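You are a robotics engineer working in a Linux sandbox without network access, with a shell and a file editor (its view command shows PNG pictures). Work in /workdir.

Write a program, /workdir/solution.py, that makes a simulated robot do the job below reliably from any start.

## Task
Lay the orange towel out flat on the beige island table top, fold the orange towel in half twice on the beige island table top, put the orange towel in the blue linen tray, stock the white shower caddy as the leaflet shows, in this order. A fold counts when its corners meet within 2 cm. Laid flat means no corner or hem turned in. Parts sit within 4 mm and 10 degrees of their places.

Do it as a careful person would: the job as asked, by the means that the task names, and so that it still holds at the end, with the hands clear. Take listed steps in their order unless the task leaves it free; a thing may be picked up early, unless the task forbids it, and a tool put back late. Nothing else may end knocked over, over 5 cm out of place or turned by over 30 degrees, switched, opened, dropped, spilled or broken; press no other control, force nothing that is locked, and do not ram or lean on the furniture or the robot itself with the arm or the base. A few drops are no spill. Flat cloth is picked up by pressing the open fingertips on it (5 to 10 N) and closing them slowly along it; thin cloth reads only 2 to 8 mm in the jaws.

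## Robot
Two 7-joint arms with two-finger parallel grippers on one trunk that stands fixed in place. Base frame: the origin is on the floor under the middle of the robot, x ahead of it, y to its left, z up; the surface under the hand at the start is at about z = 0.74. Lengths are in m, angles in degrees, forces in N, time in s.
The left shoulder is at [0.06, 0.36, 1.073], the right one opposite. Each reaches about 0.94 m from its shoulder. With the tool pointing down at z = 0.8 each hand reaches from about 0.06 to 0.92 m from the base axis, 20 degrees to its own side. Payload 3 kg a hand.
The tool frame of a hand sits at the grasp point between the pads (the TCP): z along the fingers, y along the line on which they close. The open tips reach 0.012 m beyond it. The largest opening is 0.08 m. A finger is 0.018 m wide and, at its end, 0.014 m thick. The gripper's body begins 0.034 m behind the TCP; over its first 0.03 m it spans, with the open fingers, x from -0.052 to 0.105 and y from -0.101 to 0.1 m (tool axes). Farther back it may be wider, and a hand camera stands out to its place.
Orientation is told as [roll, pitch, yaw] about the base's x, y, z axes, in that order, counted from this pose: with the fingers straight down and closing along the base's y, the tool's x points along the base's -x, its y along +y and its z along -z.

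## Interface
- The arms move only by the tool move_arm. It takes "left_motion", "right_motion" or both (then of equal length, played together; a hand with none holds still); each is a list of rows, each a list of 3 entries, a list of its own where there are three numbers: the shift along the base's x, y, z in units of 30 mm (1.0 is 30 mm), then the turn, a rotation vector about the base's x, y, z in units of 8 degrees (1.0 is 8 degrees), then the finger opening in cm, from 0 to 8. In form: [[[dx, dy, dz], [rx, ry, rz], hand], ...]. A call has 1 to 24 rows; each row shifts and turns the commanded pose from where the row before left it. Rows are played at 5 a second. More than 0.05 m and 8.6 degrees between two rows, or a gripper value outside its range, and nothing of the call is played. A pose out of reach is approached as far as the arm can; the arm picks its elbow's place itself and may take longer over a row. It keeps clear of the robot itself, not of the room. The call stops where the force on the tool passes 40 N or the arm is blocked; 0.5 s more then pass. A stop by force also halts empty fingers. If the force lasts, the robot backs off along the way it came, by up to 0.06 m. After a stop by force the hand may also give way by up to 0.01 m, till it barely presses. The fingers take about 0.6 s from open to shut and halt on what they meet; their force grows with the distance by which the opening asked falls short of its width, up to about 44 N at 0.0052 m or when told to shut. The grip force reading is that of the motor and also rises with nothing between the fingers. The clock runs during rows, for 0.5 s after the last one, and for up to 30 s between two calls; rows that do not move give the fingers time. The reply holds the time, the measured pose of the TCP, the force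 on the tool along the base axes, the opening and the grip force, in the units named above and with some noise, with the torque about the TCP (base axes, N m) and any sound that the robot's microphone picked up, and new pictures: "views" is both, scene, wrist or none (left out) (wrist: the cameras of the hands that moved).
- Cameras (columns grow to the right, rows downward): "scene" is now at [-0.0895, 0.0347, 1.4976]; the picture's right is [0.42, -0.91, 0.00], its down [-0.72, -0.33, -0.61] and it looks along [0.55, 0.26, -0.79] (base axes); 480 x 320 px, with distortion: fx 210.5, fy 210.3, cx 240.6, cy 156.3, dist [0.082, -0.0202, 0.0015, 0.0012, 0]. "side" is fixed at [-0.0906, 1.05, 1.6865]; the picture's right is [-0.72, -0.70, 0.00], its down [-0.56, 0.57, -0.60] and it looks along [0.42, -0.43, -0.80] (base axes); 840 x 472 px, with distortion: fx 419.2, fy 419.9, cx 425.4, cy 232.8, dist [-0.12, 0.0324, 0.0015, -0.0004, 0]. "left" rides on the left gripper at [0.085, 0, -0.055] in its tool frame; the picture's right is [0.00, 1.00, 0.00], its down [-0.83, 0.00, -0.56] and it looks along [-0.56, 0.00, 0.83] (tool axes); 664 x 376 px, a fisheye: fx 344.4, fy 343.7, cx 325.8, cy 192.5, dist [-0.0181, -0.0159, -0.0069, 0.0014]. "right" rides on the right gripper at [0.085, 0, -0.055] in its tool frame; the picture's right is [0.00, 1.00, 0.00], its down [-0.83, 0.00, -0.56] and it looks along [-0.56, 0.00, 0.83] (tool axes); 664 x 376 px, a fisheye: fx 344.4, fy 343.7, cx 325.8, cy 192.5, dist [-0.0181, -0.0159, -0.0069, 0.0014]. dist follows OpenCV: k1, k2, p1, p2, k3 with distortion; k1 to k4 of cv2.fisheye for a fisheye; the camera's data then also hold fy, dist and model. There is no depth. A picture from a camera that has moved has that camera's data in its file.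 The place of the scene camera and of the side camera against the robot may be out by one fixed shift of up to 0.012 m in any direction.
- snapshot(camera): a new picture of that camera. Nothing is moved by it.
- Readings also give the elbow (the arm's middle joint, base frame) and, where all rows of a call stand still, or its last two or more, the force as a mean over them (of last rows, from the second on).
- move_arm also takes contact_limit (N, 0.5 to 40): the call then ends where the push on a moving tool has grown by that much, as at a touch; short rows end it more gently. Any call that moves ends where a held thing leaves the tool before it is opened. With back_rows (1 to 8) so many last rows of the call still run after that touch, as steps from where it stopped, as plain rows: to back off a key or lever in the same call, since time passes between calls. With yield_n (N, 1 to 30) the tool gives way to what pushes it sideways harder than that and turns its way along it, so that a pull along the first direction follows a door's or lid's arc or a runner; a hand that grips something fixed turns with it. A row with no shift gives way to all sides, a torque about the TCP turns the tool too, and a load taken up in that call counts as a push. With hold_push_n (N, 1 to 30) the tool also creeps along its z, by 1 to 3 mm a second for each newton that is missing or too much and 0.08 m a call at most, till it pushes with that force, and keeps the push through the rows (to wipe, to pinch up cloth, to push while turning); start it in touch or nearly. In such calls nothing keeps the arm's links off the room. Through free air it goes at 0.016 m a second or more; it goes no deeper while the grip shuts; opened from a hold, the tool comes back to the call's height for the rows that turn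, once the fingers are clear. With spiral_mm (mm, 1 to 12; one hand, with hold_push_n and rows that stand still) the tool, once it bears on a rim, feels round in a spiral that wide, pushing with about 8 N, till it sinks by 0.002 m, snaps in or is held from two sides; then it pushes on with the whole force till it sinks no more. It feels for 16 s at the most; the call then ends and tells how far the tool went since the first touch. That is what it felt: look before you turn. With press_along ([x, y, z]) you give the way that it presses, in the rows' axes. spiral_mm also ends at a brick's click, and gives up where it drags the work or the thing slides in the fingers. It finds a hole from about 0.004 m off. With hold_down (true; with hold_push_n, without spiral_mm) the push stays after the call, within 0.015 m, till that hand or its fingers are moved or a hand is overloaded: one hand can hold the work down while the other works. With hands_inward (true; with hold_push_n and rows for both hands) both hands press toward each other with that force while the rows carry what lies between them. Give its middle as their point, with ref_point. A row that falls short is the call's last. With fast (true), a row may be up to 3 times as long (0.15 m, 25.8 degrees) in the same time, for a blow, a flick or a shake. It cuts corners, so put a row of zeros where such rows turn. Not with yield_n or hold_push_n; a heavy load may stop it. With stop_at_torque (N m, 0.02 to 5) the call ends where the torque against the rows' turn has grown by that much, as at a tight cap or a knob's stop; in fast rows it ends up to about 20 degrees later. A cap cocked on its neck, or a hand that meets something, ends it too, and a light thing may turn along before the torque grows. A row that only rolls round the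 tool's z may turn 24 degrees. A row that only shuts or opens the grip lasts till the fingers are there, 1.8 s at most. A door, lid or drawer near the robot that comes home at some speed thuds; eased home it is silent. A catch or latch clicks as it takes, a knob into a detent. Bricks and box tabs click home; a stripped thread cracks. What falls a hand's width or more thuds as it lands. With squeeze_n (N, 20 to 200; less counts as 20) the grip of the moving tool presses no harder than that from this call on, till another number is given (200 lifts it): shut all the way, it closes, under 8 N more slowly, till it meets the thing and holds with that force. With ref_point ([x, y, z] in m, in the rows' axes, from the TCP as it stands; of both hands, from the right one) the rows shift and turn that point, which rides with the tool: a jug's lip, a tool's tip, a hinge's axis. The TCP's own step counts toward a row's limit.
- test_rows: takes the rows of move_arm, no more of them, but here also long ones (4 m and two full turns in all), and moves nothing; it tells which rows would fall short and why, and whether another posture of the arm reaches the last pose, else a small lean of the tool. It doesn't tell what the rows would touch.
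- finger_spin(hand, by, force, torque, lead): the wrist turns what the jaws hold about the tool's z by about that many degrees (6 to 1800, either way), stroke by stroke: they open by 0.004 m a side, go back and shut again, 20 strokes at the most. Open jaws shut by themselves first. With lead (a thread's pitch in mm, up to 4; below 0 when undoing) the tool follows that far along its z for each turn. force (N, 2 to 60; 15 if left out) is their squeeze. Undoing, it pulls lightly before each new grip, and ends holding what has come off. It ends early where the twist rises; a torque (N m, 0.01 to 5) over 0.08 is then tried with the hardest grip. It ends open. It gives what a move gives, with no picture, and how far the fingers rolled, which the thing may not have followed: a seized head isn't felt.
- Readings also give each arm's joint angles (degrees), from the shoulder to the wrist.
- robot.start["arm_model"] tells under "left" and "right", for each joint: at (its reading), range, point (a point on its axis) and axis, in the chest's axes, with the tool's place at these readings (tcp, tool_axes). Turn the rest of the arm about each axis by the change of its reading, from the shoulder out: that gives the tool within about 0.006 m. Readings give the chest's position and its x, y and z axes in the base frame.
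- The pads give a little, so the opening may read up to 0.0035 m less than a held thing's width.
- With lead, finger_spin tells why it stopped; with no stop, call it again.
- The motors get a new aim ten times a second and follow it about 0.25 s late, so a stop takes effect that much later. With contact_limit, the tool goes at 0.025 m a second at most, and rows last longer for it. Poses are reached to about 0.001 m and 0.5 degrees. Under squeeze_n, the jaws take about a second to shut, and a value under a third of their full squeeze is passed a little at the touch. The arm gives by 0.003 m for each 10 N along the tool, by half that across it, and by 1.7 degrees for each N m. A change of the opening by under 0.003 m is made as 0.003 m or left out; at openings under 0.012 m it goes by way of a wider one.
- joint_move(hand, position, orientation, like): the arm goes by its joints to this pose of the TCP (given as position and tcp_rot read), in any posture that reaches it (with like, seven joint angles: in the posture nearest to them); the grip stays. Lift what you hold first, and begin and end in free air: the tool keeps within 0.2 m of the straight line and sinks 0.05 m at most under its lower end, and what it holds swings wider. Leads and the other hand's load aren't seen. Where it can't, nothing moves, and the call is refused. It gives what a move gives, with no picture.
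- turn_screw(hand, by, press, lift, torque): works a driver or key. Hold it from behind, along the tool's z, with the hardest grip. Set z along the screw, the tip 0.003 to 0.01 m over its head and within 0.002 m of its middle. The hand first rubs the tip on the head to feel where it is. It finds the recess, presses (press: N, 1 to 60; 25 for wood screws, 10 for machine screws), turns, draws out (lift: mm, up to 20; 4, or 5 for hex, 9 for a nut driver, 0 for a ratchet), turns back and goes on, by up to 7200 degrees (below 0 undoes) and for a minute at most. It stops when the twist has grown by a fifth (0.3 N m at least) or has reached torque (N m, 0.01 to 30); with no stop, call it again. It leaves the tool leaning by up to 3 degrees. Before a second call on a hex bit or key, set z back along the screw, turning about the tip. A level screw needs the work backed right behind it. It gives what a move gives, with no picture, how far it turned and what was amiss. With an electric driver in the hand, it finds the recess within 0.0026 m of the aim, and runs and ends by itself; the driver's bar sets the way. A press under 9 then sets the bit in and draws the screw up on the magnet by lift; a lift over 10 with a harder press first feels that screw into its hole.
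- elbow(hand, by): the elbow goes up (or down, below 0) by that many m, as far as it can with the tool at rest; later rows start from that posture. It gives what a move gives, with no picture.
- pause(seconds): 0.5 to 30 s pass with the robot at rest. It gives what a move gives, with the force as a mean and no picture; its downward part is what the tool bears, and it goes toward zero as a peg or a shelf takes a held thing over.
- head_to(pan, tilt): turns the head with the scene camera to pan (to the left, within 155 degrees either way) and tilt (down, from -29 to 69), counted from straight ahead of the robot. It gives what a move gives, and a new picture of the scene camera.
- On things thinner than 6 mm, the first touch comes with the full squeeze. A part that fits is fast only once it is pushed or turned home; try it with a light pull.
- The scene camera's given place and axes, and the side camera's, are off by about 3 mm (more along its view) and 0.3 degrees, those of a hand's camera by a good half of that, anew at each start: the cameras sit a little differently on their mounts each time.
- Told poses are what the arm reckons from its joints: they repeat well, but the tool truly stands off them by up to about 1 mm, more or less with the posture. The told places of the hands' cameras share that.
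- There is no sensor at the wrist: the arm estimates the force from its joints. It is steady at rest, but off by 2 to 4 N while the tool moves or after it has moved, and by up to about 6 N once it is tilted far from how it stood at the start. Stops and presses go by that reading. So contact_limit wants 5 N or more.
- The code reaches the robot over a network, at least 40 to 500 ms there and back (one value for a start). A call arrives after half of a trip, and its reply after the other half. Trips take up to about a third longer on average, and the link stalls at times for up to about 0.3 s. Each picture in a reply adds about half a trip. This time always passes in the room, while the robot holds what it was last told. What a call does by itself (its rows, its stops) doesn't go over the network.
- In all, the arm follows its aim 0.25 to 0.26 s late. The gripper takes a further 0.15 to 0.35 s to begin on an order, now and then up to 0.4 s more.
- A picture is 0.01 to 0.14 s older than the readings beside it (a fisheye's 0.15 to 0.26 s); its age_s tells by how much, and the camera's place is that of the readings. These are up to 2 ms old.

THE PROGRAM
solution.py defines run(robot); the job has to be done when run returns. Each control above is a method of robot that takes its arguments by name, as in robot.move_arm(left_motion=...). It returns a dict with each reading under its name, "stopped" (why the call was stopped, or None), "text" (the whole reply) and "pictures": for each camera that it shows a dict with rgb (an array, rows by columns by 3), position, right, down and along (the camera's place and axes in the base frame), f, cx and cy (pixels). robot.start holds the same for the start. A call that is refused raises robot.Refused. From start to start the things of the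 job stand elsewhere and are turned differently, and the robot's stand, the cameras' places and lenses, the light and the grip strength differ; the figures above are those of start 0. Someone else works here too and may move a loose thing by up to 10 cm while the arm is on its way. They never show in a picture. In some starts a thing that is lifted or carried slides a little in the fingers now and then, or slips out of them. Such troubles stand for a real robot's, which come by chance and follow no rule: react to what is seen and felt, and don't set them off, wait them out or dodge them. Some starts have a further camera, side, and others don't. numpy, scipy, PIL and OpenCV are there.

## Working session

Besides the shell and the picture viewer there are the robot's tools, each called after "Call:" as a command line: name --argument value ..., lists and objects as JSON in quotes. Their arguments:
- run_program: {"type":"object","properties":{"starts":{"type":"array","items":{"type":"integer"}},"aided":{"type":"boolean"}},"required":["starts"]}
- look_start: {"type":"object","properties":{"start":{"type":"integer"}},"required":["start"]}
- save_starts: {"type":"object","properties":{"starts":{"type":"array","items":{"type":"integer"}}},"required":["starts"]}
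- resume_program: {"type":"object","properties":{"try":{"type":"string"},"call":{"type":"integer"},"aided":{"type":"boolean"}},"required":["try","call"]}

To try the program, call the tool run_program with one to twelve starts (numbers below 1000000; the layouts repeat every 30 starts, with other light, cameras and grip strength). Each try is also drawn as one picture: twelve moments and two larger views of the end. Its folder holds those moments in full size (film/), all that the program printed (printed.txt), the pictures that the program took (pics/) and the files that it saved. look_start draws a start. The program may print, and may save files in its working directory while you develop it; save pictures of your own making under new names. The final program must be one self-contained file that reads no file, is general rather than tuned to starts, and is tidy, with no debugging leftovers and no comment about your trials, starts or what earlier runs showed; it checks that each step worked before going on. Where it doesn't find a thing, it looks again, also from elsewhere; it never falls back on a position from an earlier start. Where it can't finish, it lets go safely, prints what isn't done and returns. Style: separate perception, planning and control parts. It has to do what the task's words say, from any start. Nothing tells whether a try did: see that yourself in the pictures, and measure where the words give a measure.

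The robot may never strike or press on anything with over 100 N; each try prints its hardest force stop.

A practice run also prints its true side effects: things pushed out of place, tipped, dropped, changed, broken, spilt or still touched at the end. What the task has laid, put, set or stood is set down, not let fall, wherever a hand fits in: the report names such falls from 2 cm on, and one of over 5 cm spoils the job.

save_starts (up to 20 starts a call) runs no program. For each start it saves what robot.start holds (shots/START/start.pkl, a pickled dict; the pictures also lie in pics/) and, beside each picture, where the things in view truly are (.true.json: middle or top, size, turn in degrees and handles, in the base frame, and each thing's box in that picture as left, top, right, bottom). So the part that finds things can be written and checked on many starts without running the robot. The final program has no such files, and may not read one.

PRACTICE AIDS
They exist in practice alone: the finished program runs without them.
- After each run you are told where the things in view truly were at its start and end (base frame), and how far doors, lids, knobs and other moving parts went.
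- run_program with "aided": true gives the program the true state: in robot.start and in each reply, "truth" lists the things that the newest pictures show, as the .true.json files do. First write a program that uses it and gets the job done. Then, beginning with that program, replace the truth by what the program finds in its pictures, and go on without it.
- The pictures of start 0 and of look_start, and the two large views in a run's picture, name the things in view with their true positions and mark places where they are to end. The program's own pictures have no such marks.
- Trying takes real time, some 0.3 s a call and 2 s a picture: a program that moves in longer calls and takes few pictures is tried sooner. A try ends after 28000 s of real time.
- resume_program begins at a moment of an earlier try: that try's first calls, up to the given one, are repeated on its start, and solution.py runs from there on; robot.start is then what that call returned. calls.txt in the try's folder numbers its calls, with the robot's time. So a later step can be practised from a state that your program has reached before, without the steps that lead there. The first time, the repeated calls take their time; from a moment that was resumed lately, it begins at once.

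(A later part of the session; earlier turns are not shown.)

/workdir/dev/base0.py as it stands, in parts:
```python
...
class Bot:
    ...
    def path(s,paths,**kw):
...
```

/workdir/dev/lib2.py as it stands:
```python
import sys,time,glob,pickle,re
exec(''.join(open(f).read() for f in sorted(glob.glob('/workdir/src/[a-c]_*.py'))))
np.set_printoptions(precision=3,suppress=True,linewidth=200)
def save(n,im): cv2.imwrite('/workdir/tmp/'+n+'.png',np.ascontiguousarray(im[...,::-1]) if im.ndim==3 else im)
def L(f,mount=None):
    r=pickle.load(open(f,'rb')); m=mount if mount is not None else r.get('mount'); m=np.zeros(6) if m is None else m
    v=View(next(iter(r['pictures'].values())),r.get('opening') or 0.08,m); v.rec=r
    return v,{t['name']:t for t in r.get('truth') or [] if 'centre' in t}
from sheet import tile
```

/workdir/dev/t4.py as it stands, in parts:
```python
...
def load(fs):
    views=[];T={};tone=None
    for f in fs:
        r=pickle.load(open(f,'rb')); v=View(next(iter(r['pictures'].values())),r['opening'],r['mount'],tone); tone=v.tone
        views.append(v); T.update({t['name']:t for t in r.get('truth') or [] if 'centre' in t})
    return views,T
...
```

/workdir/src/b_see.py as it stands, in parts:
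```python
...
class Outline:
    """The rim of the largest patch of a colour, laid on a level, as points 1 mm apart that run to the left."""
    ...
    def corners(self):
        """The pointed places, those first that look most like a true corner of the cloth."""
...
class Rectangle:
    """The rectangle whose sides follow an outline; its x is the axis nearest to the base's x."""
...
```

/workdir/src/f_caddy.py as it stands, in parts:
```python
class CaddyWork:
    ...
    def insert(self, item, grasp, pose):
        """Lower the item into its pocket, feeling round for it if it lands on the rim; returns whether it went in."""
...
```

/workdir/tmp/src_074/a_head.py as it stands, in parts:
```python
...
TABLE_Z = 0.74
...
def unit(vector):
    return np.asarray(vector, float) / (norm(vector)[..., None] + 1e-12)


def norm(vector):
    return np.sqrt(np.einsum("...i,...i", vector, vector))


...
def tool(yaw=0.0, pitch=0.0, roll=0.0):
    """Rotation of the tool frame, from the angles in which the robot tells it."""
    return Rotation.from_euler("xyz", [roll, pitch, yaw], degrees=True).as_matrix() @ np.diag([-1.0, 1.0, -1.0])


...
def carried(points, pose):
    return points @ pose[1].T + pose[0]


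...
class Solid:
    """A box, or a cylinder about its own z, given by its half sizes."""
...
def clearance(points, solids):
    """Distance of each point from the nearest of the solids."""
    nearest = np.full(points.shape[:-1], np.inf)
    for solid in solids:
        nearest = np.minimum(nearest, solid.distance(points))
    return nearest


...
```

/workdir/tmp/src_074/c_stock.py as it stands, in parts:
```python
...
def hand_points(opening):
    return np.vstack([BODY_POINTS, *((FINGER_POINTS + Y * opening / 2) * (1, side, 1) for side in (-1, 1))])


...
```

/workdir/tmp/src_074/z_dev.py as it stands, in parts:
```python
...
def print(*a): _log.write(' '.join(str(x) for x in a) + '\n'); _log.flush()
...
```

View /workdir/tmp/a.png

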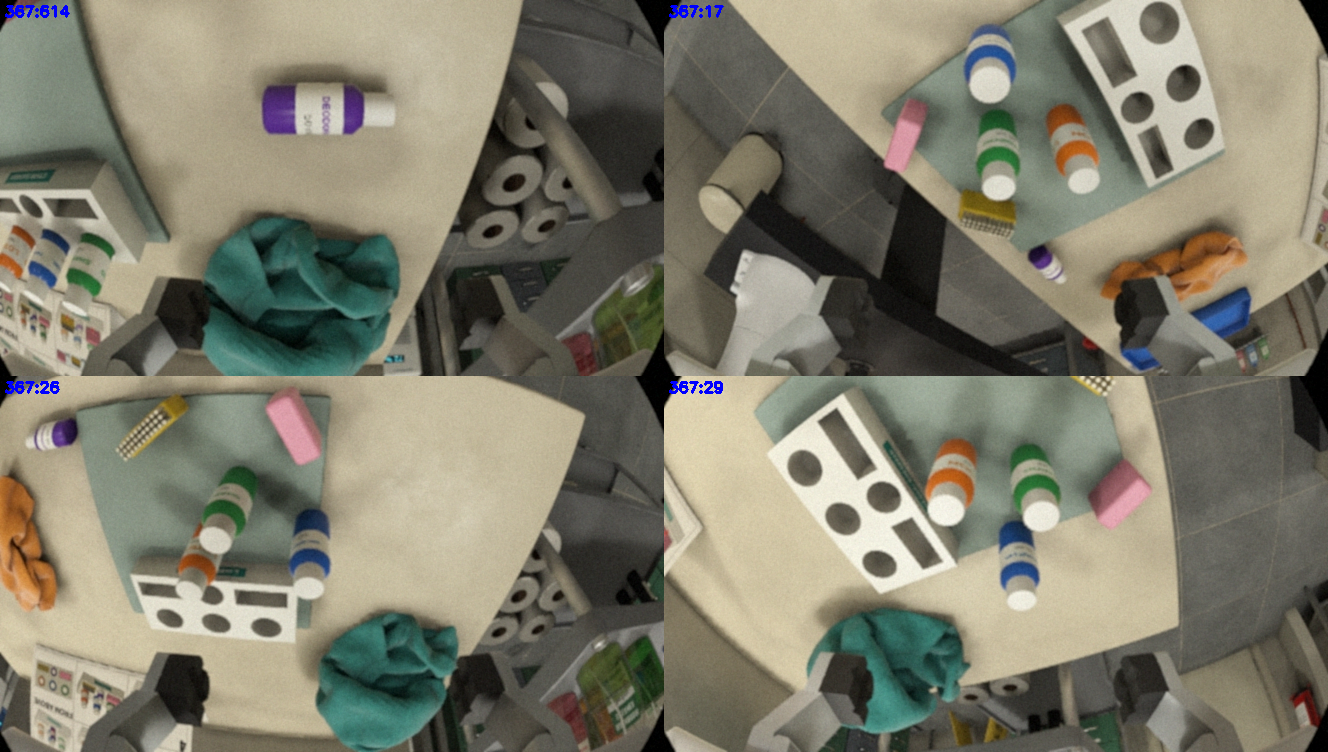

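```bash
cd /workdir; grep -n "    def \|^class " src/b_see.py | sed -n 1,22p; python - <<'EOF'
import sys; sys.path.insert(0,'/workdir/dev')
from lib2 import *
import json
def ray(cam,px):
    K=np.array([[cam['f'],0,cam['cx']],[0,cam.get('fy',cam['f']),cam['cy']],[0,0,1]])
    if len(cam['dist'])==4: u=cv2.fisheye.undistortPoints(np.array([[px]],float),K,np.array(cam['dist'],float))[0,0]
    else: u=cv2.undistortPoints(np.array([[px]],float),K,np.array(cam['dist']))[0,0]
    return np.array(cam['position']),unit(np.array(cam['right'])*u[0]+np.array(cam['down'])*u[1]+np.array(cam['along']))
def cam(n): return next(iter(pickle.load(open(glob.glob(f'runs/077_start367/snap_{n:03d}_*')[0],'rb'))['pictures'].values()))
def tri(rays):
    A=sum(np.eye(3)-np.outer(d,d) for o,d in rays); b=sum((np.eye(3)-np.outer(d,d))@o for o,d in rays); p=np.linalg.solve(A,b)
    return p,[round(norm(np.cross(p-o,d))*1e3) for o,d in rays]
off=np.array([0.15,-0.35,0])
def r(n,px): o,d=ray(cam(n),px); return o-off,d
c=json.load(open('start0/pics/000_side.json'))
print('bolt',tri([r(614,(637,283)),r(26,(608,264)),ray(c,(193,335))]))
print('post top',tri([r(614,(607,212)),r(26,(580,236))]))
EOF
```

```text
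19:class View:
22:    def __init__(self, picture, opening, mount=np.zeros(6), tone=None):
33:    def remount(self, mount):
38:    def _stretch(self, angle):
42:    def _pixels(self, local):
47:    def project(self, points):
50:    def rays(self, pixels):
58:    def on_level(self, pixels, z):
62:    def sample(self, image, points):
67:    def shows(self, points, solids=()):
71:    def _usable(self, opening):
82:    def _measure_colours(self, tone):
95:    def mask(self, colour):
100:    def _mask(self, colour):
107:    def bare_table(self):
110:    def bare_board(self):
114:class Plan:
117:    def __init__(self, low, high, step, z):
121:    def share(self, views, image_of):
127:    def place(self, cells):
131:    def lookup(self, image, points):
153:class Outline:
bolt (array([0.489, 1.149, 0.88 ]), [4, 9, 8])
post top (array([0.479, 1.128, 0.834]), [3, 3])
```

```bash
cd /workdir; cat > dev/trol.py <<'EOF'
import sys; sys.path.insert(0,'/workdir/dev')
from lib2 import *
import collections
part=[Solid((0.95,1.615,0.74),(0.5,0.5,0.15)),Solid((0.98,1.68,0.74),(0.5,0.5,0.42))]
full=[Solid((0.5,1.615,0.74),(1.5,0.5,0.15)),Solid((0.5,1.68,0.74),(1.5,0.5,0.42))]
H=hand_points(0.05); n=0; out=[]
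for f in sorted(glob.glob('/workdir/runs/0[4-7]*_start*/log.txt')):
    txt=open(f).read(); m=re.search(r'Table\(edge=(\S+) lane=(\S+)',txt)
    s=int(f.split('start')[1].split('/')[0])%30
    off={**{k:(0.05,0) for k in (2,5,17)},**{k:(0,0.05) for k in (4,13)},**{k:(0.05,-0.05) for k in (8,18,20,24)},10:(0.1,-0.05),23:(0.1,-0.05),21:(0.05,-0.1),**{k:(0.15,-0.35) for k in (7,22,26,27,29)}}.get(s,(0,0))
    for m in re.finditer(r'^> pick T\((\w+).*pick=(\[.*?\])(\[.*?\]) drop=(\[.*?\])(\[.*?\])',txt,re.M):
        n+=1
        for p,a in ((m[2],m[3]),(m[4],m[5])):
            r,pi,y=eval(a); pts=carried(H,(np.array(eval(p))-(*off,0),tool(y,pi,r)))
            d1,d2=clearance(pts,part).min(),clearance(pts,full).min()
            if d2<0.01: out.append((f.split('/')[-2],m[1],(np.array(eval(p))-(*off,0)).round(3).tolist(),a,round(d1*1e3),round(d2*1e3)))
print(n,len(out),sum(o[4]<3 for o in out))
for o in out[-40:]: print(*o)
EOF
python dev/trol.py; sed -n '/^class Solid/,/^def /p' src/a_head.py
```

```text
510 34 18
041_start90 blue [0.416, 0.905, 0.762] [0, 38, 91] -18 -27
041_start91 purple [0.369, 0.92, 0.759] [0, 52, 119] 37 -70
041_start91 blue [0.477, 0.891, 0.762] [0, -30, -92] 1 1
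041_start98 blue [0.407, 0.898, 0.762] [0, 45, 89] -30 -51
042_start112 yellow [0.414, 0.952, 0.76] [0, -26, -40] 46 1
042_start121 purple [0.35, 0.9, 0.759] [0, 52, 120] 60 -49
042_start121 blue [0.476, 0.886, 0.762] [0, -30, -92] 7 7
042_start121 purple [0.35, 0.899, 0.759] [0, 52, 120] 61 -48
042_start125 green [0.439, 0.884, 0.762] [0, -30, -88] 10 8
042_start127 purple [0.41, 0.954, 0.788] [0, -38, -45] 40 -22
042_start128 blue [0.407, 0.898, 0.762] [0, 45, 89] -30 -50
042_start146 yellow [0.406, 0.961, 0.772] [0, -33, -60] 23 -20
042_start146 yellow [0.429, 0.968, 0.775] [0, 30, 30] 1 1
043_start150 blue [0.417, 0.902, 0.762] [0, -30, -89] -1 -10
043_start169 blue [0.463, 0.905, 0.762] [0, -30, -91] -13 -13
043_start177 yellow [0.391, 0.952, 0.76] [0, -26, -39] 62 1
043_start177 yellow [0.398, 0.958, 0.766] [0, 52, 30] -50 -50
043_start179 yellow [0.395, 0.949, 0.76] [0, -26, -28] 70 8
043_start179 yellow [0.402, 0.956, 0.766] [0, 52, 30] -49 -49
044_start180 blue [0.416, 0.904, 0.762] [0, 38, 91] -17 -25
044_start197 blue [0.43, 0.897, 0.762] [0, -30, -89] -2 -5
044_start199 blue [0.464, 0.906, 0.762] [0, -30, -91] -14 -14
072_start241 purple [0.344, 1.015, 0.759] [0, 15, -31] 38 4
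072_start241 blue [0.477, 0.89, 0.762] [0, -30, -92] 2 2
072_start241 purple [0.342, 1.016, 0.759] [0, 52, 149] 69 -90
072_start248 blue [0.407, 0.898, 0.762] [0, 45, 89] -30 -50
072_start266 yellow [0.415, 0.948, 0.76] [0, -26, -37] 53 1
074_start275 green [0.438, 0.89, 0.762] [0, -30, -88] 4 2
074_start289 blue [0.465, 0.905, 0.762] [0, -30, -91] -13 -13
077_start361 blue [0.478, 0.898, 0.762] [0, -30, -93] -5 -5
077_start377 blue [0.429, 0.901, 0.762] [0, -30, -88] -1 -9
077_start386 yellow [0.393, 0.932, 0.76] [0, -26, -38] 75 7
077_start386 yellow [0.354, 0.98, 0.775] [0, 30, 30] 0 -1
077_start389 yellow [0.412, 0.952, 0.76] [0, -26, -27] 60 8
class Solid:
    """A box, or a cylinder about its own z, given by its half sizes."""

    def __init__(self, centre, half, rotation=np.eye(3), round_=False):
        self.centre, self.half = np.asarray(centre, float), np.asarray(half, float)
        self.rotation, self.round = rotation, round_

    def placed(self, pose):
        return Solid(pose[0] + pose[1] @ self.centre, self.half, pose[1] @ self.rotation, self.round)

    def distance(self, points):
        """Signed distance of the points from the surface."""
        x, y, z = np.abs(np.tensordot(self.rotation.T, points - self.centre, (1, -1)))
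        x, y = (np.hypot(x, y) - self.half[0], -np.inf) if self.round else (x - self.half[0], y - self.half[1])
        z = z - self.half[2]
        outside = np.sqrt(np.maximum(x, 0) ** 2 + np.maximum(y, 0) ** 2 + np.maximum(z, 0) ** 2)
        return outside + np.minimum(np.maximum(np.maximum(x, y), z), 0)


def clearance(points, solids):
```

```bash
cd /workdir; python dev/rounds.py '077*' | cut -c1-200; python dev/oh.py '07[4-7]*' | cut -c1-150 | tail -45
```

```text
== 361
  204 [103 open=0.24] diag l.51 hem [117] ! the right hand lost what it held
  290 [141 open=0.27] diag l.30 r.45 l.53 hem s.552 draw s.209 -> [233] open=0.83
  487 [233 open=0.83] diag l.53 hem s.558 draw s.212 -> [298] open=1.0
  736 [341 open=0.27] diag r.53 hem s.540 draw s.209 -> [404] open=0.99
== 362
  137 [84 open=0.24] diag l.52 hem s.547 draw s.237 -> [140] open=1.0
  356 [195 open=0.26] diag r.53 hem s.494 draw s.211 -> [258] open=0.99
  564 [293 open=0.49] diag r.50 hem s.491 draw s.245 -> [363] open=0.99
  695 [363 open=0.99] diag l.53 hem s.536 draw s.217 -> [419] open=0.94
== 367
  174 [102 open=0.24] diag l.53 hem s.563 [116] ! the left hand lost what it held
  243 [133 open=0.25] diag l [133] ! stopped in row 2 (left hand): the held thing
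  272 [149 open=0.25] diag l.40 r.51 hem s.531 [194] ! the corner next to the held one does not sho
  380 [203 open=0.26] diag l.48 hem s.508 draw s.259 -> [256] open=0.74
  494 [256 open=0.74] diag r.53 hem s.551 draw s.214 -> [312] open=0.67
  614 [312 open=0.67] diag l.53 hem s.559 draw s.214 -> [368] open=0.95
  719 [368 open=0.95] corn s.234 corn draw [388] ! the left hand lost what it held
== 373
  209 [136 open=0.24] diag l.52 hem s.544 draw s.208 -> [203] open=1.0
  419 [246 open=0.27] diag r.53 hem s.555 draw s.226 -> [304] open=0.98
  522 [304 open=0.98] corn s.242 corn draw s.241 -> [365] open=1.0
== 377
  134 [85 open=0.24] diag l.53 hem s.551 draw s.218 -> [148] open=1.0
== 380
  68 [45 open=0.24] diag l.52 hem s.536 draw s.223 -> [101] open=1.0
  296 [162 open=0.27] diag r.53 hem s.534 draw s.216 -> [227] open=1.0
  511 [267 open=0.5] diag r.53 hem s.528 draw s.209 -> [334] open=1.0
  749 [397 open=0.26] diag r.53 hem s.534 draw s.212 -> [462] open=0.99
== 382
  83 [46 open=0.24] diag l [46] ! the left hand lost what it held
  116 [62 open=0.29] diag l.52 hem s.552 draw s.211 -> [125] open=1.0
  228 [125 open=1.0] corn s.233 corn draw s.231 -> [167] open=1.0
== 383
  140 [84 open=0.24] diag l.51 hem s.513 draw s.244 -> [141] open=1.0
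== 384
  161 [84 open=0.24] diag l.53 hem s.545 draw s.230 -> [140] open=0.65
  290 [140 open=0.65] diag l.53 hem s.557 [169] ! the corner next to the held one does not sho
  380 [181 open=0.29] diag l.28 r.53 hem s.540 draw s.224 -> [255] open=1.0
== 385
  74 [45 open=0.24] diag l.51 hem s.491 draw s.237 -> [101] open=1.0
== 386
  143 [85 open=0.24] diag l.51 hem s.548 draw s.222 -> [148] open=0.67
  279 [148 open=0.67] diag l.53 [166] ! the right hand lost what it held
  338 [181 open=0.3] diag l [195] ! the fingers did not get hold of the cloth
  410 [219 open=0.28] diag r [233] ! the fingers did not get hold of the cloth
  475 [256 open=0.24] diag l.35 r.39 l.47 r.47 [318] ! the towel does not come to hang by a corner
  622 [336 open=0.25] diag l.33 r.52 hem s.541 draw s.213 -> [408] open=0.64
  762 [408 open=0.64] diag l.53 hem s.567 draw s.206 -> [464] open=0.96
== 389
  72 [46 open=0.24] diag l.52 [60] ! the right hand lost what it held
  129 [75 open=0.3] diag r.51 hem s.553 draw s.221 -> [131] open=0.81
  242 [131 open=0.81] diag l.53 hem s.568 draw s.225 -> [187] open=0.84
  347 [187 open=0.84] diag l.51 hem s.550 draw s.214 -> [243] open=0.78
  450 [243 open=0.78] diag r.51 hem s.552 [272] ! the corner next to the held one does not sho
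  522 [281 open=0.28] diag l.46 r.53 hem s.552 draw s.228 -> [367] open=1.0
074_281 204 4 oh=12.0 D=25.2 D3=26.1 [[15, 8], [25, 26], [6, 10], [23, 2]] [10, 15, 20, 24] ok
074_284 168 4 oh=17.5 D=20.9 D3=22.4 [[18, -2], [7, 3], [1, 8], [21, 2]] [3, 10, 13, 21] ! measure: the four corners lie too far apart
074_288 126 4 oh=10.0 D=18.0 D3=20.1 [[23, 11], [11, 7], [5, 11], [17, 5]] [3, 10, 12, 18] ok
074_288 138 4 oh=9.0 D=17.1 D3=19.3 [[22, 10], [10, 7], [5, 12], [17, 4]] [3, 10, 12, 18] ok
074_289 175 4 oh=11.5 D=16.6 D3=17.9 [[18, 9], [10, 7], [3, 12], [17, 4]] [3, 10, 12, 18] ok
074_289 187 4 oh=11.0 D=15.8 D3=17.1 [[15, 8], [7, 6], [1, 12], [14, 3]] [3, 10, 12, 18] ok
074_289 202 6  D=12.6 D3=18.1  [7, 12, 18, 21] ok
075_304 255 4 oh=10.5 D=19.0 D3=22.0 [[6, -1], [22, 4], [5, 10], [16, 4]] [3, 3, 10, 22] ok
075_306 163 4 oh=13.0 D=17.0 D3=23.5 [[17, 8], [8, 5], [2, 11], [17, 3]] [3, 8, 10, 26] ok
075_306 175 4 oh=12.5 D=17.0 D3=23.6 [[16, 6], [7, 3], [2, 9], [17, 1]] [3, 8, 10, 26] ok
075_306 190 6  D=20.6 D3=28.0  [7, 9, 15, 26] ok
075_310 204 4 oh=14.0 D=17.5 D3=24.1 [[18, 11], [8, 10], [2, 13], [17, 4]] [3, 5, 13, 26] ok
075_310 216 4 oh=12.5 D=17.5 D3=24.1 [[16, 11], [6, 10], [0, 13], [15, 4]] [3, 5, 13, 26] ok
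075_310 231 6  D=19.4 D3=23.2  [7, 9, 17, 26] ok
075_315 116 4 oh=11.0 D=19.2 D3=21.2 [[16, 3], [6, 3], [-1, 12], [13, 5]] [5, 12, 14, 19] ok
075_316 105 4 oh=12.0 D=16.4 D3=17.2 [[16, 13], [8, 8], [3, 13], [16, 3]] [3, 10, 12, 17] ok
075_318 151 4 oh=10.5 D=15.3 D3=16.7 [[14, 10], [6, 6], [0, 11], [14, 3]] [3, 9, 12, 18] ok
075_320 105 4 oh=9.0 D=22.6 D3=23.9 [[23, 5], [6, 6], [1, 9], [12, 2]] [3, 7, 11, 17] ok
077_361 331 4 oh=6.0 D=35.7 D3=35.9 [[0, 7], [30, 2], [-4, 12], [4, 3]] [3, 3, 6, 21] ! measure: the four corners lie too far apart
077_362 173 4 oh=7.5 D=13.0 D3=17.0 [[14, 12], [5, 10], [1, 12], [9, 5]] [3, 9, 14, 16] ok
077_362 185 4 oh=6.0 D=14.0 D3=17.2 [[16, 10], [7, 7], [2, 9], [11, 3]] [3, 9, 13, 17] ! measure: the four corners lie too far apart
077_373 236 4 oh=17.5 D=21.2 D3=22.3 [[17, 7], [5, 5], [2, 6], [21, -2]] [3, 8, 13, 20] ! measure: the four corners lie too far apart
077_373 400 4 oh=20.5 D=23.3 D3=26.7 [[14, -4], [5, -3], [-2, 6], [21, 1]] [3, 7, 12, 25] ! measure: the four corners lie too far apart
077_377 181 4 oh=11.5 D=15.3 D3=18.1 [[16, 10], [7, 5], [1, 9], [14, 1]] [3, 9, 13, 18] ok
077_377 193 4 oh=10.0 D=15.0 D3=18.1 [[16, 12], [7, 7], [1, 11], [14, 4]] [3, 9, 13, 18] ok
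077_377 208 6  D=17.0 D3=20.8  [7, 12, 17, 19] ok
077_380 134 4 oh=11.5 D=17.5 D3=19.6 [[17, 5], [6, 5], [0, 9], [14, 1]] [4, 10, 13, 19] ok
077_380 146 4 oh=11.5 D=17.5 D3=19.6 [[18, 6], [7, 6], [1, 10], [15, 2]] [4, 10, 13, 19] ok
077_380 369 4 oh=11.5 D=16.1 D3=19.0 [[17, 8], [7, 6], [1, 10], [15, 3]] [3, 10, 13, 20] ok
077_380 381 4 oh=11.0 D=16.1 D3=19.0 [[16, 6], [6, 4], [0, 8], [14, 1]] [3, 10, 13, 20] ok
077_382 201 4 oh=8.0 D=15.8 D3=21.2 [[11, 10], [5, 11], [-3, 13], [10, 3]] [3, 8, 12, 23] ok
077_382 213 4 oh=8.0 D=14.1 D3=20.7 [[14, 9], [8, 10], [0, 11], [12, 4]] [3, 8, 12, 23] ok
077_382 231 6  D=17.2 D3=19.9  [7, 11, 15, 21] ok
077_383 174 4 oh=13.0 D=18.9 D3=20.1 [[16, 6], [8, 3], [2, 8], [18, -2]] [3, 9, 12, 19] ok
077_383 186 4 oh=13.5 D=17.5 D3=18.8 [[14, 8], [7, 4], [2, 9], [16, 0]] [3, 10, 12, 19] ok
077_383 201 6  D=14.9 D3=19.7  [7, 12, 18, 22] ok
077_384 292 4 oh=13.0 D=21.3 D3=23.1 [[18, -6], [7, -5], [3, 8], [18, 1]] [5, 11, 14, 19] ok
077_384 304 4 oh=13.0 D=20.5 D3=22.4 [[16, -5], [6, -3], [2, 9], [15, 2]] [5, 11, 14, 19] ok
077_384 319 6  D=19.9 D3=20.8  [7, 12, 17, 23] ok
077_385 134 4 oh=8.5 D=12.6 D3=18.7 [[15, 12], [5, 7], [4, 7], [14, 1]] [3, 9, 14, 18] ok
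077_385 146 4 oh=7.5 D=12.6 D3=18.3 [[12, 12], [2, 7], [1, 7], [10, 2]] [3, 9, 14, 18] ok
077_385 161 6  D=19.4 D3=22.3  [7, 10, 15, 18] ok
077_389 401 4 oh=9.0 D=16.6 D3=19.4 [[15, 1], [5, 3], [1, 10], [11, 3]] [3, 8, 13, 18] ok
077_389 413 4 oh=9.0 D=16.1 D3=19.0 [[15, 0], [5, 1], [1, 8], [11, 1]] [3, 8, 13, 18] ok
077_389 428 6  D=16.6 D3=18.5  [7, 9, 15, 21] ok
```

```bash
cd /workdir; cat dev/oh.py; grep -n "def overhang" -A24 src/b_see.py
```

```text
import sys; sys.path.insert(0,'/workdir/dev')
from lib2 import *
for d in sorted(sum((glob.glob(f'/workdir/runs/{p}') for p in sys.argv[1:]),[])):
    lines=open(d+'/log.txt').read().split('\n'); lay=None
    for i,l in enumerate(lines):
        if l.startswith('> measure'):
            m=re.search(r'layers=(\d)',l) or re.search(r'\] (\d) real',l); lay=int(m.group(1)); last=None
            for m in lines[i+1:]:
                s=re.match(r'  (\d+) snap',m)
                if s: last=int(s.group(1))
                if m.startswith(('< measure','! measure')): res=m[:45] if m[0]=='!' else 'ok'; break
            if lay<4 or not last: continue
            v,t=L(glob.glob(f'{d}/snap_{last:03d}_*')[0])
            if 'orange towel' not in t: continue
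            c=np.array(t['orange towel']['own_corners'])
            try: s=Rectangle(Outline(v,'orange',TABLE_Z+0.004*(lay/2+0.5)))
            except Trouble: continue
            c=c[np.argsort(c[:,2])]; loc=(c-s.corners[0])@s.rotation*1000
            D=norm(c[:,None,:2]-c[None,:,:2]).max()*1000; D3=norm(c[:,None]-c[None]).max()*1000
            print(d[-12:].replace('start',''),last,lay,f'oh={overhang(v,s)*1000:.1f}' if lay==4 else '',f'D={D:.1f} D3={D3:.1f}',loc[:,:2].round().astype(int).tolist() if lay==4 else '',(c[:,2]*1000-740).round().astype(int).tolist(),res)
219:def overhang(view, stack):
220-    """How far the inner layers stand out from under the top one, by the step in shade at the stack's near right corner."""
221-    step = 0.0005
222-    grid = lattice(np.arange(-0.015, 0.036, step), np.arange(0.014, 0.034, 0.002), [0.004])[:, :, 0]
223-    points = carried(grid, (stack.corners[0], stack.rotation))
224-    rim = (view.sample(view.mask("orange"), points).mean(1) > 0.5).argmax()
225-    shade = np.log(view.sample(view.grey, points).mean(1) + 10)
226-    changes = np.abs(ndimage.gaussian_filter1d(shade, 2, order=1))[rim + 12:]
227-    return (changes.argmax() + 12) * step if changes.max(initial=0) > 0.005 else 0.0
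228-
229-
230-def hanging_length(view, held):
231-    """How far the towel hangs down from the point where it is held, seen from its side."""
232-    try:
233-        rays = view.rays(largest_patch(view, "orange").astype(float))
234-    except Trouble:
235-        return 0.25
236-    heights = view.place[2] + rays[:, 2] * abs(held[1] - view.place[1]) / np.maximum(np.abs(rays[:, 1]), 0.05)
237-    return float(np.clip(held[2] - heights.min(), 0.25, np.hypot(TOWEL_LENGTH, TOWEL_WIDTH) - 0.025))
238-
239-
240-def front_edge(view, tray):
241-    """The x at which the table begins, from the step from the dark floor to the beige top before the tray."""
242-    front = tray.corners[:, 0].min()
243-    plan = Plan((front - 0.16, tray.middle[1] - 0.05), (front - 0.008, tray.middle[1] + 0.3), 0.001, TABLE_Z)
```

```bash
cd /workdir; python dev/oh.py '07[1-7]*' > tmp/oh.txt; python - <<'EOF'
import re, numpy as np
R=[]
seen=set()
for l in open('/workdir/tmp/oh.txt'):
    m=re.match(r'(\S+) (\d+) 4 oh=(\S+) D=(\S+) D3=\S+ (\[\[.*?\]\]) (\[.*?\])',l)
    if not m: continue
    loc=np.array(eval(m[5]),float); z=eval(m[6]); 
    if min(np.diff(z))<2 or float(m[4])>30: continue
    R.append((m[1],float(m[3]),loc))
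print(len(R)); A=np.array([r[2] for r in R]); print('mean',A.mean(0).round(1).tolist(),'sd',(A-A.mean(1,keepdims=True)).std(0).round(1).tolist())
def D(A): return np.linalg.norm(A[:,:,None]-A[:,None],axis=-1).max((1,2))
for a in (0,2,3,4,6):
    row=[]
    for b in (-2,0,2,3,4,6):
        B=A.copy(); B[:,2:,0]+=a; B[:,1:3,1]-=b; d=D(B); row.append(f'{d.mean():.1f}/{np.percentile(d,90):.1f}/{(d>20).sum()}')
    print(a,row)
EOF
```

```text
59
mean [[16.4, 7.1], [6.9, 5.0], [1.7, 9.3], [15.1, 1.9]] sd [[1.7, 2.8], [1.8, 2.5], [1.3, 1.8], [1.9, 2.0]]
0 ['17.5/21.3/11', '16.7/20.3/7', '16.3/19.5/4', '16.2/19.5/4', '16.2/19.3/5', '16.5/19.0/4']
2 ['17.0/20.7/8', '16.0/20.0/6', '15.4/19.5/4', '15.3/19.3/4', '15.2/19.1/3', '15.5/19.0/3']
3 ['17.0/20.1/6', '15.9/19.5/5', '15.2/19.2/3', '15.1/19.1/3', '15.0/19.0/3', '15.2/19.0/2']
4 ['16.9/20.1/6', '15.9/19.1/5', '15.2/18.4/4', '15.0/18.3/4', '15.0/18.5/4', '15.3/19.1/3']
6 ['17.1/20.1/6', '16.1/19.1/5', '15.5/18.9/4', '15.4/19.2/4', '15.4/19.1/4', '15.7/19.5/5']
```

```bash
cd /workdir; cat > dev/oh2.py <<'EOF'
import sys; sys.path.insert(0,'/workdir/dev')
from lib2 import *
P=[]
for d in sorted(glob.glob('/workdir/runs/0[6-7]*')):
    try: lines=open(d+'/log.txt').read().split('\n')
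    except: continue
    prev=None
    for i,l in enumerate(lines):
        if l.startswith('> measure'):
            m=re.search(r'layers=(\d)',l) or re.search(r'\] (\d) real',l)
            if not m: continue
            lay=int(m.group(1)); last=None
            for m in lines[i+1:]:
                s=re.match(r'  (\d+) snap',m)
                if s: last=int(s.group(1))
                if m.startswith(('< measure','! measure')): break
            if lay<4 or not last: continue
            v,t=L(glob.glob(f'{d}/snap_{last:03d}_*')[0])
            if 'orange towel' not in t: continue
            c=np.array(t['orange towel']['own_corners'])
            try: s=Rectangle(Outline(v,'orange',TABLE_Z+0.004*(lay/2+0.5)))
            except Trouble: continue
            if lay==4 or prev is None: order=np.argsort(c[:,2])
            c=c[order]; k=np.argmin(norm(s.corners[:,:2]-c[:,:2].mean(0)))
            loc=((c-s.corners[k])@s.rotation*1000)[:,:2]*np.sign((s.middle-s.corners[k])@s.rotation)[:2]
            if s.size[0]>s.size[1]: loc=loc[:,::-1]
            if lay==6:
                D=norm(c[:,None,:2]-c[None,:,:2]).max()*1000
                print(d[-12:].replace('start',''),last,k,f'D={D:.1f}',None if prev is None else prev.round().astype(int).tolist(),loc.round().astype(int).tolist(),(c[:,2]*1000-740).round().astype(int).tolist(),(s.size*1000).round())
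                if prev is not None: P.append((prev,loc))
            else: prev=loc
P=np.array(P); print(P.mean(0).round(1).tolist())
def D(A): return np.linalg.norm(A[:,:,None]-A[:,None],axis=-1).max((1,2))
for a in (-2,0,2,4,6):
    row=[]
    for b in (-2,0,2,4,6):
        B=P[:,1].copy(); B[:,2:,0]+=a; B[:,1:3,1]-=b; d=D(B); row.append(f'{d.mean():.1f}/{d.max():.1f}/{(d>20).sum()}')
    print(a,row)
EOF
python dev/oh2.py
```

```text
062_210 115 3 D=24.4 [[17, 9], [7, 5], [3, 9], [14, 1]] [[7, 28], [1, 5], [-5, 16], [12, 10]] [7, 7, 14, 19] [227. 159.]
062_216 115 3 D=92.8 [[17, 10], [8, 8], [3, 13], [17, 3]] [[-2, 81], [13, 24], [16, 12], [39, -2]] [7, 10, 10, 7] [211. 139.]
062_219 122 3 D=38.8 [[13, 12], [4, 8], [-1, 9], [13, 2]] [[-2, 28], [11, 10], [8, 15], [26, 1]] [17, 17, 23, 20] [233. 149.]
062_220 122 3 D=26.8 [[15, 9], [5, 5], [-1, 9], [13, 1]] [[4, 24], [-4, 7], [-2, 7], [18, 1]] [7, 11, 17, 21] [229. 148.]
062_222 115 3 D=23.7 [[19, 8], [9, 1], [3, 6], [11, 1]] [[4, 12], [-1, 2], [-11, 23], [6, 15]] [8, 17, 15, 25] [227. 158.]
062_225 119 3 D=119.2 [[16, 2], [6, 2], [1, 7], [20, -1]] [[-2, 101], [20, 14], [27, 0], [54, -4]] [7, 8, 11, 8] [209. 137.]
062_228 115 3 D=148.6 [[13, 6], [1, 11], [-1, 6], [23, -2]] [[-11, 116], [16, -9], [22, -18], [52, -19]] [7, 10, 12, 8] [194. 134.]
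062_239 136 3 D=36.5 [[17, 5], [6, 4], [3, 9], [17, 4]] [[-4, 26], [9, 34], [15, 43], [32, 19]] [13, 15, 19, 15] [217. 137.]
070_180 30 1 D=13.2 [[16, 5], [6, 3], [1, 7], [13, 1]] [[7, 17], [2, 7], [0, 10], [9, 3]] [7, 12, 18, 21] [227. 153.]
071_180 30 1 D=14.1 [[17, 5], [7, 3], [2, 7], [14, 0]] [[11, 18], [5, 8], [2, 9], [14, 4]] [7, 11, 17, 21] [233. 154.]
072_241 224 1 D=16.1 [[18, 10], [6, 4], [2, 11], [14, 3]] [[12, 14], [2, 7], [2, 9], [15, 1]] [7, 13, 18, 20] [240. 157.]
072_242 190 1 D=15.8 [[16, 6], [7, 5], [2, 10], [16, 0]] [[11, 10], [5, 4], [2, 4], [17, 0]] [7, 13, 19, 23] [235. 155.]
072_244 162 1 D=19.2 [[14, 9], [3, 4], [3, 5], [13, 0]] [[13, 22], [3, 7], [5, 7], [16, 3]] [7, 9, 14, 19] [235. 156.]
072_248 206 1 D=21.6 [[16, 7], [6, 2], [0, 6], [19, -1]] [[9, 18], [-2, 7], [-3, 7], [18, 1]] [7, 10, 16, 23] [238. 157.]
072_250 153 1 D=15.7 [[15, 10], [7, 6], [4, 6], [16, 0]] [[8, 14], [4, 8], [2, 7], [14, 0]] [7, 13, 19, 20] [234. 154.]
072_266 269 1 D=28.1 [[7, 2], [36, 0], [4, 4], [6, 11]] [[7, 5], [32, 2], [4, 3], [8, 6]] [7, 7, 12, 23] [237. 153.]
073_263 32 1 D=17.3 [[16, 9], [9, 1], [3, 7], [13, 2]] [[14, 16], [9, 3], [7, 3], [17, -1]] [7, 8, 14, 19] [238. 158.]
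074_273 194 1 D=18.8 [[16, 9], [7, 5], [1, 9], [15, 1]] [[15, 16], [9, 9], [7, 8], [22, -1]] [7, 12, 18, 20] [240. 157.]
074_275 245 1 D=14.6 [[17, 1], [7, 0], [3, 9], [14, 2]] [[18, 7], [8, 7], [4, 11], [15, 7]] [7, 13, 17, 22] [239. 156.]
074_279 153 1 D=17.1 [[15, 4], [5, 4], [0, 8], [15, 2]] [[10, 15], [0, 8], [-2, 7], [14, 0]] [7, 12, 17, 21] [238. 154.]
074_289 202 1 D=12.6 [[15, 8], [7, 6], [1, 12], [14, 3]] [[10, 12], [6, 3], [1, 5], [13, 1]] [7, 12, 18, 21] [240. 155.]
075_306 190 1 D=20.6 [[16, 6], [7, 3], [2, 9], [17, 1]] [[7, 17], [0, 6], [0, 7], [15, -2]] [7, 9, 15, 26] [237. 156.]
075_310 231 1 D=19.4 [[16, 11], [6, 10], [0, 13], [15, 4]] [[17, 10], [8, 7], [4, 8], [20, -3]] [7, 9, 17, 26] [240. 157.]
077_377 208 1 D=17.0 [[16, 12], [7, 7], [1, 11], [14, 4]] [[10, 18], [4, 7], [0, 9], [11, 1]] [7, 12, 17, 19] [237. 156.]
077_382 231 1 D=17.2 [[14, 9], [8, 10], [0, 11], [12, 4]] [[9, 12], [5, 14], [0, 9], [14, 0]] [7, 11, 15, 21] [240. 156.]
077_383 201 1 D=14.9 [[14, 8], [7, 4], [2, 9], [16, 0]] [[6, 11], [2, 4], [0, 6], [15, 2]] [7, 12, 18, 22] [234. 155.]
077_384 319 1 D=19.9 [[16, -5], [6, -3], [2, 9], [15, 2]] [[1, 2], [-4, 6], [-10, 10], [9, 4]] [7, 12, 17, 23] [220. 147.]
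077_385 161 1 D=19.4 [[12, 12], [2, 7], [1, 7], [10, 2]] [[11, 19], [3, 8], [5, 5], [15, 0]] [7, 10, 15, 18] [233. 154.]
077_389 428 1 D=16.6 [[15, 0], [5, 1], [1, 8], [11, 1]] [[14, -3], [4, 1], [0, 5], [13, -1]] [7, 9, 15, 21] [240. 150.]
[[[15.3, 7.0], [7.2, 4.4], [1.5, 8.5], [14.5, 1.8]], [[7.3, 23.6], [5.8, 7.6], [3.4, 8.6], [18.6, 1.5]]]
-2 ['30.5/147.7/12', '30.2/147.7/10', '30.2/147.7/10', '30.5/147.7/11', '31.1/147.7/13']
0 ['30.7/148.6/13', '30.3/148.6/11', '30.2/148.6/11', '30.4/148.6/12', '30.9/148.6/14']
2 ['30.9/149.4/14', '30.6/149.4/11', '30.4/149.4/11', '30.5/149.4/12', '30.9/149.4/13']
4 ['31.7/150.3/18', '31.4/150.3/14', '31.2/150.3/14', '31.3/150.3/14', '31.6/150.3/14']
6 ['32.7/151.2/19', '32.5/151.2/17', '32.4/151.2/15', '32.4/151.2/15', '32.7/151.2/14']
```

```bash
cd /workdir; python dev/oh2.py > tmp/oh2.txt; python - <<'EOF'
import re, numpy as np, itertools
T=[];S=[]
for l in open('/workdir/tmp/oh2.txt'):
    m=re.match(r'07\S+ \d+ \d D=(\S+) (\[\[.*?\]\]) (\[\[.*?\]\])',l)
    if m and float(m[1])<25: T.append(eval(m[3]))
for l in open('/workdir/tmp/oh.txt'):
    m=re.match(r'(\S+) (\d+) 4 oh=(\S+) D=(\S+) D3=\S+ (\[\[.*?\]\]) (\[.*?\])',l)
    if m and min(np.diff(eval(m[6])))>=2 and float(m[4])<30: S.append(eval(m[5]))
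T=np.array(T,float);S=np.array(S,float); print(len(T),T.mean(0).round(1).tolist())
def D(A,a,b,c):
    B=A.copy(); B[:,2:,0]+=a; B[:,1:3,1]-=b; B[:,2:,1]+=c
    return np.linalg.norm(B[:,:,None]-B[:,None],axis=-1).max((1,2))
res=[]
for a,b,c in itertools.product(range(-2,6),range(-2,7),range(-2,9)):
    t,s=D(T,a,b,c),D(S,a,b,c); res.append(((t**4).mean()**.25+(s**4).mean()**.25,a,b,c,t.mean().round(1),t.max().round(1),s.mean().round(1),np.percentile(s,90).round(1)))
for r in sorted(res)[:8]+[r for r in res if r[1:4] in((0,0,0),(2,3,0),(2,3,3))]: print(*r)
EOF
```

```text
20 [[10.6, 13.2], [3.6, 6.6], [1.3, 7.3], [14.8, 1.0]]
32.82398388155915 2 3 4 16.1 22.0 15.6 19.5
32.82551148171508 2 3 3 16.2 22.0 15.5 19.3
32.83719150624554 3 3 4 16.3 23.0 15.3 19.3
32.866666361680096 3 3 3 16.4 23.0 15.2 19.3
32.871932074490346 2 4 3 16.4 22.0 15.3 19.1
32.88315858172729 2 4 4 16.3 22.1 15.4 19.1
32.91325665305481 2 3 2 16.3 22.0 15.4 19.3
32.938194642256406 2 2 3 16.0 22.0 15.7 19.7
34.922102899574135 0 0 0 17.0 21.8 16.7 20.3
33.47763483719028 2 3 0 16.8 22.2 15.3 19.3
32.82551148171508 2 3 3 16.2 22.0 15.5 19.3
```

```bash
cd /workdir; python - <<'EOF'
import re, numpy as np, itertools
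T=[];S=[]
for l in open('/workdir/tmp/oh2.txt'):
    m=re.match(r'07\S+ \d+ \d D=(\S+) (\[\[.*?\]\]) (\[\[.*?\]\])',l)
    if m and float(m[1])<25: T.append(eval(m[3]))
for l in open('/workdir/tmp/oh.txt'):
    m=re.match(r'(\S+) (\d+) 4 oh=(\S+) D=(\S+) D3=\S+ (\[\[.*?\]\]) (\[.*?\])',l)
    if m and min(np.diff(eval(m[6])))>=2 and float(m[4])<30: S.append(eval(m[5]))
T=np.array(T,float);S=np.array(S,float)
def D(A,a,b,c,s):
    B=A.copy(); B[:,2:,0]+=a; B[:,1:3,1]-=b; B[:,2:,1]+=c
    B[:,:,0]+=np.array([1,-1,1,-1])*s/2; B[:,0,1]-=s*0.64; B[:,3,1]+=s*0.64
    return np.linalg.norm(B[:,:,None]-B[:,None],axis=-1).max((1,2))
res=[]
for a,b,c,s in itertools.product(range(-2,6),range(-2,7),range(-2,7),range(0,6)):
    t,u=D(T,a,b,c,s),D(S,a,b,c,s); res.append((round((t**4).mean()**.25+(u**4).mean()**.25,2),a,b,c,s,t.mean().round(1),t.max().round(1),u.mean().round(1),np.percentile(u,90).round(1)))
for r in sorted(res)[:6]+[min(r for r in res if r[4]==s and r[3]==0) for s in range(6)]: print(*r)
EOF
cat tmp/oh.txt | awk '$3==4' | grep -v "ok$" | cut -c1-170; awk '$3==4' tmp/oh.txt | grep "ok$" | awk '{split($5,a,"="); if (a[2]>19.5) print}' | cut -c1-150
```

```text
31.14 2 2 0 3 15.3 22.1 14.7 18.3
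31.2 2 2 -1 3 15.4 22.2 14.6 17.8
31.23 2 2 1 3 15.2 22.0 14.8 18.4
31.24 2 3 0 3 15.5 22.0 14.7 17.7
31.26 2 3 -1 3 15.5 22.1 14.6 17.3
31.28 2 1 0 3 15.2 22.2 14.8 18.5
33.43 2 4 0 0 16.9 22.1 15.2 19.1
32.21 2 3 0 1 16.1 22.1 14.8 18.2
31.41 2 2 0 2 15.5 22.2 14.6 18.0
31.14 2 2 0 3 15.3 22.1 14.7 18.3
31.43 1 2 0 4 14.9 21.0 15.4 19.0
31.98 1 1 0 5 14.9 21.1 16.0 19.4
074_284 168 4 oh=17.5 D=20.9 D3=22.4 [[18, -2], [7, 3], [1, 8], [21, 2]] [3, 10, 13, 21] ! measure: the four corners lie too far apart
077_361 331 4 oh=6.0 D=35.7 D3=35.9 [[0, 7], [30, 2], [-4, 12], [4, 3]] [3, 3, 6, 21] ! measure: the four corners lie too far apart
077_362 185 4 oh=6.0 D=14.0 D3=17.2 [[16, 10], [7, 7], [2, 9], [11, 3]] [3, 9, 13, 17] ! measure: the four corners lie too far apart
077_373 236 4 oh=17.5 D=21.2 D3=22.3 [[17, 7], [5, 5], [2, 6], [21, -2]] [3, 8, 13, 20] ! measure: the four corners lie too far apart
077_373 400 4 oh=20.5 D=23.3 D3=26.7 [[14, -4], [5, -3], [-2, 6], [21, 1]] [3, 7, 12, 25] ! measure: the four corners lie too far apart
072_248 181 4 oh=16.0 D=19.9 D3=21.5 [[16, 8], [6, 2], [0, 6], [19, 0]] [3, 8, 12, 20] ok
072_248 188 4 oh=14.5 D=20.2 D3=21.8 [[16, 7], [6, 2], [0, 6], [19, -1]] [3, 8, 12, 20] ok
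072_263 319 4 oh=12.5 D=19.6 D3=25.3 [[20, 4], [7, 7], [1, 9], [15, 2]] [3, 10, 19, 23] ok
072_266 244 4 oh=0.0 D=32.7 D3=37.8 [[5, 1], [34, -1], [2, 3], [4, 11]] [3, 3, 8, 22] ok
072_266 251 4 oh=0.0 D=32.7 D3=37.8 [[7, 2], [36, 0], [4, 4], [6, 11]] [3, 3, 8, 22] ok
074_281 204 4 oh=12.0 D=25.2 D3=26.1 [[15, 8], [25, 26], [6, 10], [23, 2]] [10, 15, 20, 24] ok
075_320 105 4 oh=9.0 D=22.6 D3=23.9 [[23, 5], [6, 6], [1, 9], [12, 2]] [3, 7, 11, 17] ok
077_384 292 4 oh=13.0 D=21.3 D3=23.1 [[18, -6], [7, -5], [3, 8], [18, 1]] [5, 11, 14, 19] ok
077_384 304 4 oh=13.0 D=20.5 D3=22.4 [[16, -5], [6, -3], [2, 9], [15, 2]] [5, 11, 14, 19] ok
```

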